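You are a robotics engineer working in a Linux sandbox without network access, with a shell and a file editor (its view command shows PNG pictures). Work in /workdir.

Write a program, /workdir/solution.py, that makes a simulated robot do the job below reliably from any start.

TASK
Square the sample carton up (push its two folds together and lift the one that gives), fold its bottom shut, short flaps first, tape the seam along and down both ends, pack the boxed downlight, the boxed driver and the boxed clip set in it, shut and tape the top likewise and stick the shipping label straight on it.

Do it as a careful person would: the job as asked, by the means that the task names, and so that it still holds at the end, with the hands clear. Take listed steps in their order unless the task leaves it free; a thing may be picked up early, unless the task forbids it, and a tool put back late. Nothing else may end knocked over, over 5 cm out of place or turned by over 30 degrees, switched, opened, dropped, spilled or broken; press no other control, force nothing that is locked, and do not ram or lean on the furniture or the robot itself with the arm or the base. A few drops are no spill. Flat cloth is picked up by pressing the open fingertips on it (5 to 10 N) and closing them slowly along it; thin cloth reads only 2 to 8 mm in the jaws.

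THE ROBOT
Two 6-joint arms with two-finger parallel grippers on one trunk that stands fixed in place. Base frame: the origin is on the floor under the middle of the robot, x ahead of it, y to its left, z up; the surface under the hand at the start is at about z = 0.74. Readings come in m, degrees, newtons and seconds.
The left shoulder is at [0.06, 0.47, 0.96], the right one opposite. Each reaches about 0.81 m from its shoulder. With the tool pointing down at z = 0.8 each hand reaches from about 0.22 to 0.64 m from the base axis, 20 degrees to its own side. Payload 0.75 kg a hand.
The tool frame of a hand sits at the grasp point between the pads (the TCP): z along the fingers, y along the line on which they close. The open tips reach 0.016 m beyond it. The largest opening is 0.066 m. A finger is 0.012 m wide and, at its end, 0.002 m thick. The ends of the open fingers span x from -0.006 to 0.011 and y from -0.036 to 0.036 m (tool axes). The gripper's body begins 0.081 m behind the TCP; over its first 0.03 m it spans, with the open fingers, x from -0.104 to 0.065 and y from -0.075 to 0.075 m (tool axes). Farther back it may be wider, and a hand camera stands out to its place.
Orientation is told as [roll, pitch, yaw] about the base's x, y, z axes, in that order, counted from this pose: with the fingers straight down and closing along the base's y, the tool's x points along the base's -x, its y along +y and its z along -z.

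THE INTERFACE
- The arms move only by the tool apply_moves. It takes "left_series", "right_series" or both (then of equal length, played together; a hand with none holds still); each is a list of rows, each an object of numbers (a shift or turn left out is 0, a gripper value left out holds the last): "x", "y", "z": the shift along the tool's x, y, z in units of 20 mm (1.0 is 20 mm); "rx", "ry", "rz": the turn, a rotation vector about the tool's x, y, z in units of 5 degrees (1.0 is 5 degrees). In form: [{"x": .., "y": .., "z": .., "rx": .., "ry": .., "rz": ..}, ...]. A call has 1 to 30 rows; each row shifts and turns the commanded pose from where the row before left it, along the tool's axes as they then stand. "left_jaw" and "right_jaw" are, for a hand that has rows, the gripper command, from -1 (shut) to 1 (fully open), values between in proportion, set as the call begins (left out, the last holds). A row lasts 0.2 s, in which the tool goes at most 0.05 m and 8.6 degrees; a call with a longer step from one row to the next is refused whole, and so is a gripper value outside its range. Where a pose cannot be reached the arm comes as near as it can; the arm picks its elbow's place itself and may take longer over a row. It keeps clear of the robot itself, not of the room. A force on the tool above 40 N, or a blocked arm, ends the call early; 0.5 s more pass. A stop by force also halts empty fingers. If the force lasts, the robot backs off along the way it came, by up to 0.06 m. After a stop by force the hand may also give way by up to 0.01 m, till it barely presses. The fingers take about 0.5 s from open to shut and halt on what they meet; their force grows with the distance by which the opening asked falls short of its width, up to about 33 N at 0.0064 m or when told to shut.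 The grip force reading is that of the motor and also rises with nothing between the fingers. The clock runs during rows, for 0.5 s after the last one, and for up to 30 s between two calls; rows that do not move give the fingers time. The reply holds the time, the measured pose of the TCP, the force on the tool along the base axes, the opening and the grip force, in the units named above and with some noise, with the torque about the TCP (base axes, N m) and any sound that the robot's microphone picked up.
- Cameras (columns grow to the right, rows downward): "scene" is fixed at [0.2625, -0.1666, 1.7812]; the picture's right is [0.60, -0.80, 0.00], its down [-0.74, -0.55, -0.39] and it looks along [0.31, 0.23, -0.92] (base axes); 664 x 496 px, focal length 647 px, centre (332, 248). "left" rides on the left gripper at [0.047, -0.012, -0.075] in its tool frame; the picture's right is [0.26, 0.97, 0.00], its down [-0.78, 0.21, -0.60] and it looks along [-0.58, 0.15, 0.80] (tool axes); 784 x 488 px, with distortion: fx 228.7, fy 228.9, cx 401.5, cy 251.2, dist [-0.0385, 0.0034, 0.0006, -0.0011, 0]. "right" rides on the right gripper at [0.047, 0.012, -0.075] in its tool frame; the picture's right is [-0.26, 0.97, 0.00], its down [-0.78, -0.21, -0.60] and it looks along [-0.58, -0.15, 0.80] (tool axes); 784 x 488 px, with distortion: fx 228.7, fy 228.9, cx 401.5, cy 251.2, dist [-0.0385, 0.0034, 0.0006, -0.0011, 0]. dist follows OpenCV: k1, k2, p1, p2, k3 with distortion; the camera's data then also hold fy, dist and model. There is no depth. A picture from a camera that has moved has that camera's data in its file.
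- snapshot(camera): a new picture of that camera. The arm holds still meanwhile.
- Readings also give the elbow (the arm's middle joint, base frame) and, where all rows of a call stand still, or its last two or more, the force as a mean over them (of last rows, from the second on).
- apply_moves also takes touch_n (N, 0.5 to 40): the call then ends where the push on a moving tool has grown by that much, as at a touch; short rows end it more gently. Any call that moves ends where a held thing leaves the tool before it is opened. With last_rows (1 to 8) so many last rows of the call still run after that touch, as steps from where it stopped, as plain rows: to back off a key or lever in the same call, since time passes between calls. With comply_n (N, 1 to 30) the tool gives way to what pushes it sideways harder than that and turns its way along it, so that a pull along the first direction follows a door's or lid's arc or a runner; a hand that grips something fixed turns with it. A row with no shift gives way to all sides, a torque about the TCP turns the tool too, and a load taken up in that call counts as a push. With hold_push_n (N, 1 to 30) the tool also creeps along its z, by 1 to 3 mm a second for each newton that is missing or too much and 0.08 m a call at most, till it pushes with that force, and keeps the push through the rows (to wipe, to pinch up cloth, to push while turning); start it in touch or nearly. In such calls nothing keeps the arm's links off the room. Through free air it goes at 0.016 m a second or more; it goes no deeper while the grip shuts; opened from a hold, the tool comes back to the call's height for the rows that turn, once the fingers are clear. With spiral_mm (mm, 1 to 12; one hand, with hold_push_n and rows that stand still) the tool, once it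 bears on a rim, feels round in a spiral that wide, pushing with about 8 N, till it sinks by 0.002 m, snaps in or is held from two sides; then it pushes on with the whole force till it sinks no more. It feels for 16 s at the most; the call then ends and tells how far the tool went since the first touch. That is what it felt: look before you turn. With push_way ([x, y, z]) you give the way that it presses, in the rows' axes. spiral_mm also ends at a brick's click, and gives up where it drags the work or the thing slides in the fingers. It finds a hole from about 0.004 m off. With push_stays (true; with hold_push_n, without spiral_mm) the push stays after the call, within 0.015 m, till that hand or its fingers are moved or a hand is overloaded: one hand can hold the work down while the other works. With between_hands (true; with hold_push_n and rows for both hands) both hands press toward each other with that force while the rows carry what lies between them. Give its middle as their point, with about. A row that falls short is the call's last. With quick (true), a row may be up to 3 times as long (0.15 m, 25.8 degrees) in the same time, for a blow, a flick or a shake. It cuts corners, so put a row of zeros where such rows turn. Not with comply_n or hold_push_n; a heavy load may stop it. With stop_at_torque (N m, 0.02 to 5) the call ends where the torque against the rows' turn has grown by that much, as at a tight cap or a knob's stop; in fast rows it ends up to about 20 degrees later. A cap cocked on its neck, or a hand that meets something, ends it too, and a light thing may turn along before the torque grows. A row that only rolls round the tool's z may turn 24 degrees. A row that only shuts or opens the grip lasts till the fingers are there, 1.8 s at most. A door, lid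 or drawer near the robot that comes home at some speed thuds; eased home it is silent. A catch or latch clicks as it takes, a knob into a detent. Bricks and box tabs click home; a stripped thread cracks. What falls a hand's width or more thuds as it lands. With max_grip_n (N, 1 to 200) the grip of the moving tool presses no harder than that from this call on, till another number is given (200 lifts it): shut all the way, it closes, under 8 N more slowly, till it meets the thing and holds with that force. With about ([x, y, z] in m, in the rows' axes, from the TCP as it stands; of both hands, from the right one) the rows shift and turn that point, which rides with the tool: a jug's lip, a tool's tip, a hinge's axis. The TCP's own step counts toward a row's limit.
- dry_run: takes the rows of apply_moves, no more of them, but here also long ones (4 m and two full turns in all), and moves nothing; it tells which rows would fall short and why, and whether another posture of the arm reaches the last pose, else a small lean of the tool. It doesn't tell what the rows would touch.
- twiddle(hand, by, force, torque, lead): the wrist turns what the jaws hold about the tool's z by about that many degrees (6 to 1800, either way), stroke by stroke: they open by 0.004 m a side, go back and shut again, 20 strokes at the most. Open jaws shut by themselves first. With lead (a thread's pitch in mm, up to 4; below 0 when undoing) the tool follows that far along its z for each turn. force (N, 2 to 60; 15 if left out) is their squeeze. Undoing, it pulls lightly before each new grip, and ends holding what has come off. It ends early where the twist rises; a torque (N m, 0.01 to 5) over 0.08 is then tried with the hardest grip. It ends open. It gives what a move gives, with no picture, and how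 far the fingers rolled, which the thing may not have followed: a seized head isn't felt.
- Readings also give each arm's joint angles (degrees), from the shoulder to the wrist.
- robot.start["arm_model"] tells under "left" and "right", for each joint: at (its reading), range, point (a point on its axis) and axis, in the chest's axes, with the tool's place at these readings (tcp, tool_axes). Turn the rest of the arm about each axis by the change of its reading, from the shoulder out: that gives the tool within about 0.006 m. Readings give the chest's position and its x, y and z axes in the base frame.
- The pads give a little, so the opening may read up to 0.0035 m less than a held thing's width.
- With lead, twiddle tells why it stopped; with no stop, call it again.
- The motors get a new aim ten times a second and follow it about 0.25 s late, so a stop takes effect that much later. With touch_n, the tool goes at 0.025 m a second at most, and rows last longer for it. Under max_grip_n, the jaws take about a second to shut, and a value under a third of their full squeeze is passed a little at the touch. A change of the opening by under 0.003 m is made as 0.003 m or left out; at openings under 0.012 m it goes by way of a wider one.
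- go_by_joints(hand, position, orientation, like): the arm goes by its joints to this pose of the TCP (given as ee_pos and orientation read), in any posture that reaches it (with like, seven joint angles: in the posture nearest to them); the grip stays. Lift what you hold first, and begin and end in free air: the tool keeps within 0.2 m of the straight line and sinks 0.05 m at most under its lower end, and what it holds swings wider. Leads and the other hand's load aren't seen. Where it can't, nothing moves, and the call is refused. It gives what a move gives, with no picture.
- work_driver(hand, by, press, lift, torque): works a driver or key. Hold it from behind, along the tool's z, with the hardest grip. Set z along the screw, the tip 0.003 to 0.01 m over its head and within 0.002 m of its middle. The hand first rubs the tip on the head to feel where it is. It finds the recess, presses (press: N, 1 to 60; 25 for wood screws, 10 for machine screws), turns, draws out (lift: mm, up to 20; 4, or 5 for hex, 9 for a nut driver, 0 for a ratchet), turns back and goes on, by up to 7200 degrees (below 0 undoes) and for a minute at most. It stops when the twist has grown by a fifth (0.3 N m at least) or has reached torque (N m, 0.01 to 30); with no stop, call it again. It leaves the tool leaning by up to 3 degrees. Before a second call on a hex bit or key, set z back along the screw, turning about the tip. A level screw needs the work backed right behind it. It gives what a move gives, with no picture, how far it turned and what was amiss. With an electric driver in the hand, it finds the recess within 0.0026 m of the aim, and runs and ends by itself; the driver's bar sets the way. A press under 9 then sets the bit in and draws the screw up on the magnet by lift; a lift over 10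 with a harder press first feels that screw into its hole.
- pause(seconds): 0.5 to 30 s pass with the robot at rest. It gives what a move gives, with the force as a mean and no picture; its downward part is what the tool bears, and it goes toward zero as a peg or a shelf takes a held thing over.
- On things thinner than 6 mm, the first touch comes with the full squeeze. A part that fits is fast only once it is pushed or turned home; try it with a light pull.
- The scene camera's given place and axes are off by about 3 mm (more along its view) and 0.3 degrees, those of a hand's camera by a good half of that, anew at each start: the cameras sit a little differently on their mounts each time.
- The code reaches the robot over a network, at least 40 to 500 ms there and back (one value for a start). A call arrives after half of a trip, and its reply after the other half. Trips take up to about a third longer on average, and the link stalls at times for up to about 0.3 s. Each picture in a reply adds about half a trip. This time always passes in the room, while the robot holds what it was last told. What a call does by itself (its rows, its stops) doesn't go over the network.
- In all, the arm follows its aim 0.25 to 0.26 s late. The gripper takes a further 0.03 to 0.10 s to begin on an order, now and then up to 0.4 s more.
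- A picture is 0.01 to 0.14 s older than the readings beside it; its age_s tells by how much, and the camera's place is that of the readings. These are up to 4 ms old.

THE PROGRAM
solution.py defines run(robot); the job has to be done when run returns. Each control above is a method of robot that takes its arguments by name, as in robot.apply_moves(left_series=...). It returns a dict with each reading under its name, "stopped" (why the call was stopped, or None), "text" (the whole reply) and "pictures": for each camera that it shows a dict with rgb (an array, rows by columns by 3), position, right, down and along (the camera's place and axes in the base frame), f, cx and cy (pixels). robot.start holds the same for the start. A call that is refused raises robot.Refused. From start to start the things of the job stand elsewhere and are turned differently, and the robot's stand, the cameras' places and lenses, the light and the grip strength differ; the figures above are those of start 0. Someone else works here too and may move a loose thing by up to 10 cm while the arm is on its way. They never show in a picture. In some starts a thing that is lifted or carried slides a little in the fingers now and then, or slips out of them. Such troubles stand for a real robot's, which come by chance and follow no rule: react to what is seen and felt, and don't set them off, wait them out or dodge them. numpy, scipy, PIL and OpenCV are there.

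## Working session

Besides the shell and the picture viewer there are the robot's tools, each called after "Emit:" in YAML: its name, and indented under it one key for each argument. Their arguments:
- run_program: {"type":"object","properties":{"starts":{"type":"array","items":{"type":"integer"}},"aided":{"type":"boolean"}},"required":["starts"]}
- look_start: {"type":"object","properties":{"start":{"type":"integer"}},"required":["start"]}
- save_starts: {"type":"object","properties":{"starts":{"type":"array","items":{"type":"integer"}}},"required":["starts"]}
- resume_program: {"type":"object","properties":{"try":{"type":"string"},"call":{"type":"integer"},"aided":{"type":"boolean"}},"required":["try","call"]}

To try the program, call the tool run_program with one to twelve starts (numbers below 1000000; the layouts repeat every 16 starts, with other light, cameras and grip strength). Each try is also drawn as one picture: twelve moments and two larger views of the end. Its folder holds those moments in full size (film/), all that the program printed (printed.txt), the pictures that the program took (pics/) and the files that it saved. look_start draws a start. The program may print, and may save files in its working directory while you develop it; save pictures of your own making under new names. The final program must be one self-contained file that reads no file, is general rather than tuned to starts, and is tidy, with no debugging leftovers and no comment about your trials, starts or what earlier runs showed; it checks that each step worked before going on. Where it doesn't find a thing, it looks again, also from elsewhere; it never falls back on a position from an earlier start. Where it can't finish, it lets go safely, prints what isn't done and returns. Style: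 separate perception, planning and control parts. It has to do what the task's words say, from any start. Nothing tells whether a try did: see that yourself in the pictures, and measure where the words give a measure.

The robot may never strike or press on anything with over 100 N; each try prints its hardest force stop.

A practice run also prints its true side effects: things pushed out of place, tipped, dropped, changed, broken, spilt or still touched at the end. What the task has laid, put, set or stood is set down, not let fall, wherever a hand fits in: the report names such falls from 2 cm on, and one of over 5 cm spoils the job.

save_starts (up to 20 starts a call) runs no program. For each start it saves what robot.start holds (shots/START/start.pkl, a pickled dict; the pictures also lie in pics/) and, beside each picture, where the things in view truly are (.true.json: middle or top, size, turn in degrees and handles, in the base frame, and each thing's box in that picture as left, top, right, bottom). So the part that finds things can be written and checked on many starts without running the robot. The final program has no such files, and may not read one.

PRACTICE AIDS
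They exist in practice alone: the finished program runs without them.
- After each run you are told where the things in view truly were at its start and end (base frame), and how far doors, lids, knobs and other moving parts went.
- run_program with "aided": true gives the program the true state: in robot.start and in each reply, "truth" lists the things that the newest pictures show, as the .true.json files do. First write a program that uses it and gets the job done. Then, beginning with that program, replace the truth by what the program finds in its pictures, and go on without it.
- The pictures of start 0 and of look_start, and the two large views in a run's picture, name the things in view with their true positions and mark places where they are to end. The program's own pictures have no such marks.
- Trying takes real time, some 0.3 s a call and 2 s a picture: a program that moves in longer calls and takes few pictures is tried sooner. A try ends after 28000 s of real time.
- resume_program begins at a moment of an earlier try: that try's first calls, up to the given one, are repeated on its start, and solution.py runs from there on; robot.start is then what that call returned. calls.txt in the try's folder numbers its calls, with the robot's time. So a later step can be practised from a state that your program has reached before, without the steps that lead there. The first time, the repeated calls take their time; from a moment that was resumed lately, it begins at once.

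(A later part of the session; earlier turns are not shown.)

```bash
cd /workdir; ls -la; ls dev dev/src; cmp solution.py dev/final_105.py && echo same_as_105; wc -l solution.py dev/src/*.py; diff -ru dev/src_105 dev/src | head -300
```

```text
total 208
drwxr-xr-x   7 agent agent   4096 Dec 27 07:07 .
drwxr-xr-x  22 root  root    4096 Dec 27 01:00 ..
drwxr-xr-x  11 agent agent   4096 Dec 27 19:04 dev
drwxr-xr-x   2 agent agent   4096 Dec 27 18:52 pics
-rwxr-xr-x   1 agent agent    123 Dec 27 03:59 py
drwxr-xr-x 237 agent agent  12288 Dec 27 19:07 runs
drwxr-xr-x  38 agent agent   4096 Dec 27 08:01 shots
-rw-r--r--   1 agent agent    384 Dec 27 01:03 show_true.py
-rw-r--r--   1 agent agent 151550 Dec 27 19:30 solution.py
drwxr-xr-x   3 agent agent   4096 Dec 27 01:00 start0
dev:
__pycache__
base.py
boxpnp.py
build.py
cam.py
cmodel.py
dry.py
dry_more.py
dryall.sh
dryrand.py
ed.py
ends.py
exp
final.py
final_090.py
final_105.py
fitcore.py
glog.sh
harness.py
ident.py
ident2.py
ident3.py
kin.py
l.sh
lastpics.py
layouts.json
layouts.py
logs.sh
mont.py
off.py
out.sh
pair.py
pic.py
prog.py
rig0.py
scenes.py
seams.py
search_tape.py
src
src_094
src_099
src_102
src_103
src_105
st2.py
st3.py
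state
stub.py
t1.py
t_boxes.py
t_cal.py
t_find.py
t_hang.py
t_hang2.py
t_hang3.py
t_hang4.py
t_hang5.py
t_hang6.py
t_label.py
t_lost.py
t_over.py
t_sag.py
t_seam.py
t_slide.py
tl.sh
tops.py
v_hang.py
walls.py

dev/src:
10_geometry.py
20_shapes.py
30_perception.py
40_planning.py
42_plan_room.py
44_plan_carton.py
46_plan_flaps.py
47_plan_tape.py
48_plan_packing.py
49_plan_label.py
50_control.py
60_job.py
same_as_105
  3067 solution.py
   228 dev/src/10_geometry.py
   235 dev/src/20_shapes.py
   727 dev/src/30_perception.py
    73 dev/src/40_planning.py
   201 dev/src/42_plan_room.py
   133 dev/src/44_plan_carton.py
    82 dev/src/46_plan_flaps.py
   190 dev/src/47_plan_tape.py
    69 dev/src/48_plan_packing.py
    74 dev/src/49_plan_label.py
   278 dev/src/50_control.py
   865 dev/src/60_job.py
  6222 total
diff -ru dev/src_105/30_perception.py dev/src/30_perception.py
--- dev/src_105/30_perception.py	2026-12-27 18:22:05.845504379 +0000
+++ dev/src/30_perception.py	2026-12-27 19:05:38.663405073 +0000
@@ -471,6 +471,13 @@
     return found and lying_box(sizes[found[0]], *found[1], floor)
 
 
+def box_in_sight(view, name, box, screen):
+    """The share of a box's top, as far as the view shows it, that has the box's colour."""
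+    spots = np.array(list(itertools.product(np.linspace(-0.45, 0.45, 15), np.linspace(-0.45, 0.45, 7), [0.5])))
+    shares = shown_at(view, view.layer(BOX_COLOURS[name])[0], box.frame.at(spots * box.size), screen).compressed()
+    return np.mean(shares > 0.3) if len(shares) else 1.0
+
+
 def gun_parts(frame):
     """The parts of the gun as they show from above; the strip of tape does so only when the gun stands on edge."""
     tape = GUN_TAPE if abs(frame.axes[2, 2]) < 0.5 else GUN_ROLL
@@ -484,6 +491,14 @@
     return found and resting_gun(*found[1], GUN_RESTS[found[0]])
 
 
+def shows_gun(view, gun, screen):
+    """Whether a view shows red where the gun's handle or its hub should be. It need not show the rest."""
+    handle = [(x, GUN_GRIP.origin[1], 0.0) for x in np.linspace(-0.14, -0.06, 6)]
+    hub = [np.r_[ROLL, math.copysign(TAPE_HALF, gun.axes[2, 2])] + 0.015 * level(way) for way in range(0, 360, 60)]
+    reds = [shown_at(view, view.layer(HUB)[0], gun.at(spots), screen).compressed() for spots in (handle, hub)]
+    return any(len(red) > 3 and red.min() > 0.5 for red in reds)
+
+
 def find_label(views):
     """The frame of the label on its feeder, or None. It is the white patch with the dark feeder round it."""
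     height, yaws = TABLE + FEEDER_HEIGHT, np.arange(-60, 61, 6)
diff -ru dev/src_105/42_plan_room.py dev/src/42_plan_room.py
--- dev/src_105/42_plan_room.py	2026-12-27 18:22:05.845678199 +0000
+++ dev/src/42_plan_room.py	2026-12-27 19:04:24.141446934 +0000
@@ -68,11 +68,18 @@
     return plan_slides(flat_carton(0, 0, 0).solids(), start, goal, scene.obstacles(), ((0, -0.03), (0, 0.03, 0.06)))[0]
 
 
-def pressing_flat(place, up, force):
-    """Both hands' fingertips on the flat carton, near its folds."""
-    frame = standing(*place[:2], TABLE + 0.012 + up, place[2] - 90)
-    return [frame @ Frame(spot, turn(X, lean) @ DOWN, -force * Z)
-            for spot, lean in (([-0.045, 0.175, 0], -6), ([0.0, -0.11, 0], 0))]
+def plan_pressing_flat(hand, places, lean):
+    """A hand's fingertips come down on the flat carton near its fold, go with it through some places, and rise.
+
+    The more the hand leans, the farther it reaches across the table.
+    """
+    def tips(place, up, force):
+        frame = standing(*place[:2], TABLE + 0.012 + up, place[2] - 90)
+        return frame @ Frame(spot, turn(X, -SIDE[hand] * (least + lean)) @ DOWN, -force * Z)
+
+    spot, least = ([-0.045, 0.175, 0], 6) if hand == "left" else ([0.0, -0.11, 0], 0)
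+    return ([tips(places[0], up, 0) for up in (0.08, 0.01)] + [tips(place, 0, 8) for place in places]
+            + [tips(places[-1], up, 0) for up in (0.005, 0.08)])
 
 
 def choose_packing_place(scene):
diff -ru dev/src_105/60_job.py dev/src/60_job.py
--- dev/src_105/60_job.py	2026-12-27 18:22:05.845542589 +0000
+++ dev/src/60_job.py	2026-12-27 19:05:28.655123579 +0000
@@ -4,13 +4,9 @@
 # The job
 # ======================================================================================
 
-def columns(pairs):
-    """Pairs of frames as the paths of the two hands."""
-    return dict(zip(HANDS, map(list, zip(*pairs))))
-
-
 def placed(frame, pairs):
-    return columns([(frame @ left, frame @ right) for left, right in pairs])
+    """Pairs of frames, given in another frame, as the paths of the two hands."""
+    return {hand: [frame @ pair[i] for pair in pairs] for i, hand in enumerate(HANDS)}
 
 
 class Job:
@@ -20,7 +16,7 @@
         self.rig = Rig(robot)
         self.left, self.right = self.rig.left, self.rig.right
         self.scene = self.work = self.carton = None
-        self.expected = []
+        self.expected, self.undone = [], []
         self.box_grip = self.label_grip = None
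         self.gun_start = self.gun_home = self.gun_lift = self.hold = None
 
@@ -297,6 +293,7 @@
             raise Trouble(f"the {name} has been moved")
         tips = box.frame @ grip
         rig.move(**{hand: [hover_over(tips), tips.shifted(-0.035 * tips.axes[:, 2])]}, settle=True)
+        DEV.log("   CLOSE", name, "%.2f" % box_in_sight(rig.look(hand), name, box, self.carton.solids()))  #dev
         rig.move(**{hand: [tips]}, speed=0.06, settle=True)
         rig.grip(hand, 0.0)
         DEV.hands(self, "at " + name)  #dev
@@ -319,16 +316,15 @@
 
     def slide_flat_carton(self, start, goal):
         """Presses on the flat carton near its folds and slides it."""
-        course = [pressing_flat(place, 0, 8) for place in [start] + plan_flat_slide(self.scene, start, goal)]
-        above = [pressing_flat(start, 0.08, 0), pressing_flat(start, 0.01, 0)]
-        for hand, path in columns(above + course).items():
-            self.approach(hand, path, 0.0)
-        self.rig.move(**columns(above[1:]), settle=True)
-        lower = self.rig.press(-Z, **dict(zip(HANDS, course[0])))
-        self.rig.move(**{hand: [tips.shifted(-lower[hand] * Z) for tips in path]
-                         for hand, path in columns(course[1:]).items()}, speed=0.04)
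-        DEV.hands(self, "slid %s" % lower)  #dev
-        self.rig.move(**columns([pressing_flat(goal, 0.005, 0), pressing_flat(goal, 0.08, 0)]), speed=0.06)
+        rig, places = self.rig, [start] + plan_flat_slide(self.scene, start, goal)
+        paths = {hand: first_good((plan_pressing_flat(hand, places, lean) for lean in (0, 12, 24)), arm.best_spare, 4.0)
+                 for hand, arm in rig.arms.items()}
+        for hand in HANDS:
+            self.approach(hand, paths[hand], 0.0)
+        rig.move(**{hand: paths[hand][1:2] for hand in HANDS}, settle=True)
+        lower = rig.press(-Z, **{hand: paths[hand][2] for hand in HANDS})
+        rig.move(**{hand: [tips.shifted(-lower[hand] * Z) for tips in paths[hand][3:-2]] for hand in HANDS}, speed=0.04)
+        rig.move(**{hand: paths[hand][-2:] for hand in HANDS}, speed=0.06)
         self.carton = flat_carton(*goal)
         self.park(*HANDS)
 
@@ -537,7 +533,7 @@
                 bare = self.see_seam()
                 DEV.here(self, "again %s" % bare) if bare else None  #dev
         if bare:
-            print("Not done: some of a seam is still bare")
+            self.undone.append(f"taping all of the {'top' if self.carton.closed_below else 'bottom'} seam")
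 
     def plan_gun_lift(self):
         """How the gun can be taken from where it lies, or None."""
@@ -560,18 +556,20 @@
 
     def bring_gun(self, goal):
         """Sees to it that the gun lies on its plate at a place, however and wherever it has come to rest."""
-        rig, arm = self.rig, self.right
+        rig, arm, obstacles = self.rig, self.right, self.scene.obstacles(but="gun") + self.carton.solids()
         for _ in range(8):
             gun = self.see_gun()
             if gun.axes[2, 2] > 0.5 and is_near(gun, goal, 0.025, 15):
                 return
-            moves = plan_gun_moves(gun, goal, self.scene.obstacles(but="gun") + self.carton.solids())
+            moves = plan_gun_moves(gun, goal, obstacles)
             path, force = next((move for move in moves if arm.best_spare(move[0]) > 3), (None, 0))
             if path is None:
                 raise OutOfReach("the tape gun lies so that it cannot be taken")
             DEV.log("   MOVE GUN", force, len(path), path[1].origin * 1000, path[1].axes[:, 2])  #dev
-            self.approach("right", path)
-            self.come_over_gun()
+            self.approach("right", path, WIDEST)
+            if not shows_gun(rig.look("right"), gun, obstacles):
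+                self.come_over_gun()
+            self.gun_home = self.gun_home or gun
             rig.move(right=[path[0], path[1].pushing().shifted(-0.04 * path[1].axes[:, 2])], settle=True,
                      jaws={"right": GUN_OPENING if force else 0.0})
             rig.move(right=path[1:2], speed=0.06)
@@ -862,6 +860,6 @@
         try:
             job.persist(step)
         except Exception:
-            print("Not done:", "; ".join(words for words, _ in steps[done:]))
-            return
-    print("The carton is packed, taped and labelled.")
+            job.undone += [words for words, _ in steps[done:]]
+            break
+    print("Not done: " + "; ".join(job.undone) if job.undone else "The carton is packed, taped and labelled.")
```

```bash
cd /workdir; sed -n 1,440p dev/src/60_job.py
```

```text
# ======================================================================================
# The job
# ======================================================================================

def placed(frame, pairs):
    """Pairs of frames, given in another frame, as the paths of the two hands."""
    return {hand: [frame @ pair[i] for pair in pairs] for i, hand in enumerate(HANDS)}


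class Job:
    """The steps of the job, and what is known of the things. A step may be begun anew after a trouble."""

    def __init__(self, robot):
        self.rig = Rig(robot)
        self.left, self.right = self.rig.left, self.rig.right
        self.scene = self.work = self.carton = None
        self.expected, self.undone = [], []
        self.box_grip = self.label_grip = None
        self.gun_start = self.gun_home = self.gun_lift = self.hold = None

    def steps(self):
        return [("finding the things", self.learn_arms),
                ("making room", self.make_room),
                ("squaring the carton up", self.square_up),
                ("standing it up", self.stand_up),
                ("folding the bottom's short flaps", self.fold_short_flaps),
                ("shutting and taping the bottom", self.seal),
                ("turning the carton over", self.turn_over),
                *[("packing the " + name, partial(self.pack, name)) for name in BOX_SIZES],
                ("folding the top's short flaps", self.fold_short_flaps),
                ("shutting and taping the top", self.seal),
                ("laying the label on", self.lay_label),
                ("pressing the label on", self.press_label),
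                ("putting the tape gun back", self.return_gun)]

    # ---- troubles

    def persist(self, step, hands=HANDS, tries=3):
        """Does a step. After a trouble it lets go with these hands, looks at the carton, and begins anew."""
        for tried in range(1, tries + 1):
            try:
                if tried > 1 and self.scene:
                    self.see_carton()
                return step()
            except Exception as trouble:
                DEV.trouble(self)  #dev
                print("Trouble:", trouble)
                for hand in hands[::-1]:
                    self.let_go(hand)
                if tried == tries:
                    raise

    def let_go(self, hand):
        """Puts back what a hand still holds, opens it, backs it off and parks it."""
        rig, arm = self.rig, self.rig.arms[hand]
        with suppress(Trouble):
            if arm.load == "tape gun" and arm.opening > 0.012:
                self.put_gun_back()
            elif arm.load in BOX_SIZES and arm.opening > 0.02:
                spot = self.scene.boxes[arm.load]
                above = 0.2 * (not self.carton.lies and norm((arm.aim.origin - spot.frame.origin)[:2]) > 0.06)
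                rig.move(**{hand: [arm.aim.shifted(Z * max(0.0, TABLE + 0.06 + above - arm.aim.origin[2]))]}, speed=0.08)
                self.set_down(hand, spot, above)
        arm.unload()
        if not arm.parked:
            with suppress(Trouble):
                rig.grip(hand, min(WIDEST, arm.opening + 0.015))
                rig.move(**{hand: [arm.aim.pushing().shifted(0.01 * Z - 0.04 * arm.aim.axes[:, 2])]}, speed=0.05)
            with suppress(Trouble):
                self.park(hand)

    # ---- getting about

    def park(self, *hands):
        """Takes the hands up and out to their own sides."""
        for arm in (self.rig.arms[hand] for hand in hands if not self.rig.arms[hand].parked):
            home = self.rig.calibration.true_tcp(arm.hand, PARKED) @ arm.tool
            raised = arm.aim.pushing().shifted(Z * max(0.0, 1.06 - arm.aim.origin[2]))
            aside = raised.shifted((home.origin - raised.origin) * [0.5, 0.7, 0])
            paths = ([raised, home], [home]) if arm.planned[4] > 0 else ()
            for path in (*paths, [raised, aside], [aside], [raised]):
                if arm.can_hurry(path):
                    self.rig.move(**{arm.hand: path}, speed=FAST)
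                    break
            self.rig.swing(arm.hand, PARKED)

    def approach(self, hand, path, opening=None):
        """Takes a hand to the first frame of a path, high in free air, in a posture that suits all of it."""
        arm, jaws = self.rig.arms[hand], None if opening is None else {hand: opening}
        top = max(arm.aim.origin[2], path[0].origin[2])
        way = [frame.pushing().shifted(Z * (top - frame.origin[2])) for frame in (arm.aim, path[0])]
        if not arm.can_hurry(way + path[:1], path):
            self.park(hand)
            way = [path[0]]
            if not arm.can_hurry(path[:1], path):
                self.rig.swing(hand, arm.posture_for(path))
        self.rig.move(**{hand: way + path[:1]}, speed=FAST, jaws=jaws)

    # ---- looking

    def tour(self, hand, poses):
        """The views of a parked hand from those of the poses that it reaches."""
        views = []
        for pose in poses:
            if self.rig.arms[hand].can_hurry([pose]):
                self.rig.move(**{hand: [pose]}, speed=FAST, jaws={hand: WIDEST})
                views.append(self.rig.look(hand))
        self.park(hand)
        return views

    def search(self, what, find, near, views=None):
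        """What find() makes of the views. Where that is nothing, the parked hands look again from elsewhere."""
        views = views or self.rig.look_around()
        found = find(views)
        for hand in sorted(HANDS, key=lambda hand: -SIDE[hand] * near[1]):
            if found is None and self.rig.arms[hand].parked:
                DEV.log("ELSEWHERE", what, hand, getattr(DEV, "fits", ""))  #dev
                views += self.tour(hand, lookouts(hand, near))
                found = find(views)
        if found is None:
            raise Trouble(f"the {what} is not to be seen")
        return found

    def see_flat_carton(self):
        find = partial(find_flat_carton, near=place_of(self.carton.frame), screen=self.scene.obstacles())
        place = self.search("flat carton", find, self.carton.frame.origin)
        self.carton = flat_carton(*place)
        DEV.carton(self, "flat")  #dev
        return place

    def see_carton(self, views=None):
        """Looks whether the carton has become as expected or is as it was, and how it stands."""
        guesses = self.expected + [self.carton]
        DEV.guessed(self, guesses)  #dev
        find = partial(find_carton, guesses=guesses, screen=self.scene.obstacles())
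        self.carton, self.expected = self.search("carton", find, guesses[0].frame.origin, views), []
        DEV.carton(self, "seen " + DEV.fits)  #dev

    def see_box(self, name, views=None):
        def find(views):
            return (find_box(views, name, papers, place_of(known.frame), known.floor, screen)
                    or find_box(views, name, papers, screen=screen))

        known, papers = self.scene.boxes[name], self.scene.papers()
        screen = self.scene.obstacles(but=name) + self.carton.solids()
        box = self.search(name, find, known.frame.origin, views)
        box.frame = box.frame.turned(turn(Z, 180 * (box.frame.axes[:, 0] @ known.frame.axes[:, 0] < 0)))
        self.scene.boxes[name] = box
        DEV.things("est %s %.0f" % ((box.frame.origin * 1000).round(), box.frame.yaw), name)  #dev
        return box

    def see_gun(self, views=None):
        def find(views):
            return find_gun(views, place_of(self.scene.gun), screen) or find_gun(views, screen=screen)

        screen = self.scene.obstacles(but="gun") + self.carton.solids()
        self.scene.gun = self.search("tape gun", find, self.scene.gun.origin, views)
        DEV.things("est %s %.0f" % ((self.scene.gun.origin * 1000).round(), self.scene.gun.yaw), "gun")  #dev
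        return self.scene.gun

    def see_hold(self, pry=0.0):
        """How the gun is held now; it is thought to be pried so much farther than it was."""
        views = self.rig.look("right"), self.rig.look("scene")
        if self.right.opening < 0.012:
            raise Trouble("the tape gun is not in the hand")
        return self.hold.followed(*views, self.right.tcp, pry)

    def see_held_gun(self, most_slip=0.03):
        """Looks how the gun hangs in the hand, and makes its roller the tool."""
        self.hold = self.see_hold()
        self.right.tool = gun_as_tool(self.hold.hang)
        if self.hold.slip[0] > most_slip:
            raise Trouble("the tape gun has slid in the fingers")

    def see_seam(self):
        """Sees to it that the flaps stay shut by themselves, and gives the parts of the seam that are bare."""
        views = self.rig.look_around()
        self.see_carton(views)
        self.check_shut()
        for hand, end in (("right", FAR_END), ("left", NEAR_END)):
            views += self.tour(hand, plan_end_views(self.carton, end))
        return bare_parts(views, self.carton, self.scene.obstacles() + self.carton.solids())

    def see_label(self, near, views=None):
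        find = partial(find_laid_label, near=near, screen=self.carton.solids())
        label = self.search("label", find, near.origin, views)
        DEV.things("est %s %.1f" % ((label.origin * 1000).round(), label.yaw), "shipping")  #dev
        return label

    def learn_arms(self):
        """Finds out where the hands truly are from many views of the flat carton, and finds the things."""
        rig = self.rig
        views = [rig.look("scene")]
        for hand in HANDS:
            rig.swing(hand, PARKED)
        views += rig.look_around()
        rig.calibration.learn_tints(views)
        place = guess_flat_carton([rig.calibration.correct(view) for view in views])
        for hand in HANDS:
            views += self.tour(hand, calibration_tour(hand, np.r_[place[:2], TABLE]))
        place, shares = calibrate(rig.calibration, views, place)
        DEV.log("cal", place * [1000, 1000, 1], (np.array(shares) * 100).astype(int), *[rig.calibration.of_arm(h)[0] for h in HANDS])  #dev
        if sorted(shares)[3] < 0.55:
            raise Trouble("the views of the carton do not agree")
        self.carton = flat_carton(*place)
        DEV.carton(self, "flat")  #dev
        left, right = (np.array([0.45, y, TABLE]) for y in (0.25, -0.35))
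        self.scene = Scene(*find_table(views), self.search("label", find_label, right, views),
                           self.search("tape gun", find_gun, right, views), {})
        for name in BOX_SIZES:
            self.scene.boxes[name] = self.search(name, partial(find_box, name=name, papers=self.scene.papers()), left, views)
        self.gun_start = self.scene.gun
        DEV.log("table", self.scene.front, self.scene.left, self.scene.leaflet.origin * 1000)  #dev

    # ---- making room

    def make_room(self):
        """Sets the boxes aside and slides the flat carton to where both arms can open it."""
        views = self.rig.look_around()
        for name in BOX_SIZES:
            self.see_box(name, views)
        self.work = choose_work_place(self.scene)
        start, goal = self.see_flat_carton(), choose_flat_place(self.scene, self.work)
        zone = work_zone(self.scene, [start, (start + goal) / 2, goal])
        astray = [name for name, box in self.scene.boxes.items()
                  if zone.distance(box.solids().skin()).min() < 0 or not is_handy(self.scene, name, box)]
        while astray:
            moved = next((name for name in astray if self.set_aside(name, zone)), None)
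            if moved:
                astray.remove(moved)
            elif not any(self.hand_over(name) or self.draw_in(name) for name in astray):
                raise Trouble(f"the {astray[0]} cannot be set aside")
        self.park("left")
        start = self.see_flat_carton()
        if norm((start - goal) / [0.012, 0.015, 5]) > 1:
            self.slide_flat_carton(start, goal)
            if norm((self.see_flat_carton() - goal) / [0.025, 0.03, 10]) > 1:
                raise Trouble("the flat carton has not slid to its place")

    def set_aside(self, name, zone):
        """Sets a box outside the zone with the left hand, if that can be done."""
        obstacles = self.scene.obstacles(but=name)
        if not self.carton.lies:
            obstacles = obstacles + self.carton.solids()
        plan = plan_transfer("left", self.scene.boxes[name], storage_places(self.scene, name, zone), obstacles)
        if plan:
            self.transfer("left", name, *plan)
        return plan is not None

    def hand_over(self, name):
        """Has the right hand lay a box on the flat carton for the left one, if that can be done."""
        box, (x, y, _) = self.scene.boxes[name], self.carton.ground.at([-0.02, 0.0, 0.0])
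        spots = [lying_box(box.size, x, y, box.frame.yaw + turned, TABLE + 0.011) for turned in (0, 30, -30, 60, -60)]
        plan = plan_transfer("right", box, spots, self.scene.obstacles(but=name)) if box.floor < TABLE + 0.005 else None
        if plan:
            self.park("left")
            self.transfer("right", name, *plan)
            self.park("right")
        return plan is not None

    def draw_in(self, name):
        """Draws a far box nearer with a fingertip on its top, if that can be done."""
        rig, box = self.rig, self.scene.boxes[name]
        plan = plan_drawing_in(box, self.scene.obstacles(but=name))
        if plan:
            tips, pull = plan
            self.approach("left", [hover_over(tips).pushing(), tips], WIDEST)
            if norm(self.see_box(name, rig.look_around("left")).frame.origin - box.frame.origin) > 0.01:
                raise Trouble(f"the {name} has been moved")
            rig.move(left=[tips.shifted(0.008 * Z).pushing()], settle=True)
            tips = tips.shifted(-Z * rig.press(-Z, left=tips)["left"])
            rig.move(left=[tips.shifted(pull)], speed=0.03)
            DEV.hands(self, "drawn")  #dev
            rig.move(left=[hover_over(tips.shifted(pull)).pushing()])
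            self.scene.boxes[name] = Box(box.frame.shifted(pull), box.size)
            if norm(self.see_box(name, rig.look_around("left")).frame.origin - box.frame.origin) < 0.01:
                raise Trouble(f"the {name} does not come nearer")
        return plan is not None

    def transfer(self, hand, name, grip, spot):
        self.pick_box(hand, name, grip)
        self.set_down(hand, spot)
        if norm(self.see_box(name, self.rig.look_around(hand)).frame.origin - spot.frame.origin) > 0.025:
            raise Trouble(f"the {name} does not lie where it was set")

    def pick_box(self, hand, name, grip):
        rig, arm, known = self.rig, self.rig.arms[hand], self.scene.boxes[name]
        self.approach(hand, [hover_over(known.frame @ grip), known.frame @ grip], WIDEST)
        box = self.see_box(name, rig.look_around(hand))
        if not is_near(known.frame, box.frame, 0.012, 10):
            raise Trouble(f"the {name} has been moved")
        tips = box.frame @ grip
        rig.move(**{hand: [hover_over(tips), tips.shifted(-0.035 * tips.axes[:, 2])]}, settle=True)
        DEV.log("   CLOSE", name, "%.2f" % box_in_sight(rig.look(hand), name, box, self.carton.solids()))  #dev
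        rig.move(**{hand: [tips]}, speed=0.06, settle=True)
        rig.grip(hand, 0.0)
        DEV.hands(self, "at " + name)  #dev
        arm.load, self.box_grip = name, aligned(grip)
        rig.move(**{hand: [hover_over(tips)]})
        DEV.hands(self, "has " + name)  #dev
        if abs(arm.opening - box.size[1]) > 0.006:
            raise Trouble(f"the {name} is not in the hand")

    def set_down(self, hand, spot, above=0.0):
        """Carries the box that a hand holds to a spot, and sets it down there."""
        rig, arm, tips = self.rig, self.rig.arms[hand], spot.frame @ self.box_grip
        way = carrying(hand, arm.aim, hover_over(tips).shifted(above * Z), spot.size, self.box_grip)
        rig.move(**{hand: way + [tips.shifted(0.015 * Z)]}, settle=True)
        rig.move(**{hand: [tips.shifted(0.001 * Z)]}, speed=0.04)
        rig.grip(hand, WIDEST)
        self.scene.boxes[arm.load] = spot
        arm.unload()
        rig.move(**{hand: [hover_over(tips)]})

    def slide_flat_carton(self, start, goal):
        """Presses on the flat carton near its folds and slides it."""
        rig, places = self.rig, [start] + plan_flat_slide(self.scene, start, goal)
        paths = {hand: first_good((plan_pressing_flat(hand, places, lean) for lean in (0, 12, 24)), arm.best_spare, 4.0)
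                 for hand, arm in rig.arms.items()}
        for hand in HANDS:
            self.approach(hand, paths[hand], 0.0)
        rig.move(**{hand: paths[hand][1:2] for hand in HANDS}, settle=True)
        lower = rig.press(-Z, **{hand: paths[hand][2] for hand in HANDS})
        rig.move(**{hand: [tips.shifted(-lower[hand] * Z) for tips in paths[hand][3:-2]] for hand in HANDS}, speed=0.04)
        rig.move(**{hand: paths[hand][-2:] for hand in HANDS}, speed=0.06)
        self.carton = flat_carton(*goal)
        self.park(*HANDS)

    # ---- squaring the carton up and turning it

    def square_up(self):
        """Opens the flat carton, and bends it past square for a while so that it springs back to square."""
        for _ in range(4):
            if self.carton.corner > 82:
                return
            if self.carton.corner < 16:
                self.lift_fold()
            else:
                self.overbend()
            self.park(*HANDS)
            self.see_carton()
        raise Trouble("the carton does not stay square")

    def expect_lying(self, ground, *corners):
        self.expected = [lying_carton(*ground.origin[:2], ground.yaw + 90, corner) for corner in corners]

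    def lift_fold(self):
        """Pushes the two folds together, lifts the one that gives, and lets it down to where it then rests."""
        rig = self.rig
        near, lift, lower = (placed(self.carton.ground, part) for part in plan_opening())
        for hand in HANDS:
            self.approach(hand, near[hand] + lift[hand], 0.0)
        self.expect_lying(self.carton.ground, 30, 55)
        rig.move(**{hand: near[hand][1:2] for hand in HANDS}, settle=True)
        rig.move(**{hand: near[hand][2:] for hand in HANDS}, speed=0.04, settle=True)
        rig.move(**lift, speed=0.025)
        DEV.peek(self, "arc")  #dev
        rig.wait(15)
        rig.move(**lower, speed=0.06)

    def overbend(self):
        def slid(far):
            return self.carton.ground @ Frame(-far * Y)

        rig = self.rig
        slide = first_good(np.arange(0, 0.3, 0.02), lambda far: self.right.best_spare(
            [slid(far - 0.015) @ tips for tips in plan_overbend()[0]]), 8.0)
        DEV.log("   slide", slide)  #dev
        near, lift = (placed(self.carton.ground, part) for part in plan_straddling(self.carton.corner, slide))
        for hand, opening in zip(HANDS, (0.0, STRADDLE - 0.004)):
            self.approach(hand, near[hand] + lift[hand], opening)
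        self.expect_lying(slid(slide), 90, 65, 40)
        rig.move(**near, settle=True)
        rig.move(**lift, speed=0.035)
        DEV.peek(self, "square")  #dev
        ground = slid(slide - (self.left.pose.origin - self.left.aim.origin) @ self.carton.ground.axes[:, 1])
        ground = ground.shifted(-Z * (rig.press(-Z, right=ground @ astride_fold(88, 0, (3.5, -14)))["right"] + 0.001))
        rig.move(left=[ground @ at_fold(0.2, 0.04, -43), ground @ at_fold(0.3, 0.28, -30)])
        there, back = ([ground @ frame for frame in part] for part in plan_overbend())
        rig.move(right=there, speed=0.03, jaws={"right": STRADDLE})
        DEV.peek(self, "over")  #dev
        rig.wait(45)
        rig.move(right=back, speed=0.06, jaws={"right": STRADDLE + 0.004})

    def tumble(self, plan, goal):
        rig, paths = self.rig, {hand: plan.paths(hand) for hand in HANDS}
        for hand, opening in zip(HANDS, (WIDEST, 0.0)):
            self.approach(hand, sum(paths[hand], []), opening)
        self.expected = [goal]
        for stage, speed in enumerate((0.15, 0.02, 0.06, 0.06)):
            rig.move(**{hand: paths[hand][stage] for hand in HANDS}, speed=speed, settle=stage == 0)
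            DEV.peek(self, "tumble %d" % stage) if stage == 2 else None  #dev
        self.park(*HANDS)
        self.see_carton()

    def stand_up(self):
        """Stands the carton on its top flaps."""
        if self.carton.lies:
            self.tumble(plan_standing_up(self.carton, self.work), upright_carton(*self.work, 90))
        if self.carton.lies:
            raise Trouble("the carton has not stood up")

    def turn_over(self):
        goal = upright_carton(*choose_packing_place(self.scene), 180, closed_below=True)
        if not self.carton.closed_below:
            self.tumble(plan_flip(self.carton, goal), goal)
        if not self.carton.closed_below:
            raise Trouble("the carton has not turned over")

    def place_carton(self, place, yaw):
        """Pinches a long flap and draws the upright carton over the table, unless it already stands there."""
        rig = self.rig
        for _ in range(3):
            start = self.carton.frame
            goal = standing(*place, start.origin[2], yaw)
            if is_near(start, goal, 0.02, 7):
                return
            path = first_good((plan_drag(start, goal, *pinch) for pinch in PINCHES), self.right.best_spare, 8.0)
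            self.approach("right", path, 0.04)
            rig.move(right=path[1:2], speed=0.08, settle=True)
            self.expected = [replace(self.carton, frame=start.blend(goal, share)) for share in (1, 0.5)]
            rig.grip("right", 0.0)
            rig.move(right=path[1:-1], speed=0.04)
            rig.grip("right", 0.04)
            rig.move(right=path[-1:])
            self.park("right")
            self.see_carton()
        raise Trouble("the carton cannot be drawn to its place")

    # ---- the flaps

    def fold_short_flaps(self):
        """Folds the short flaps well past shut and keeps them so for a while, that they stay down."""
        rig, (most, rest) = self.rig, (126, 75) if self.carton.closed_below else (156, 99)
        if min(self.carton.upper[SHORT]) > 60:
            return
        self.place_carton(self.work, 90)
        near, fold, away = ({hand: [self.carton.frame @ tips for tips in plan_short_flap(hand, most)[k]]
```

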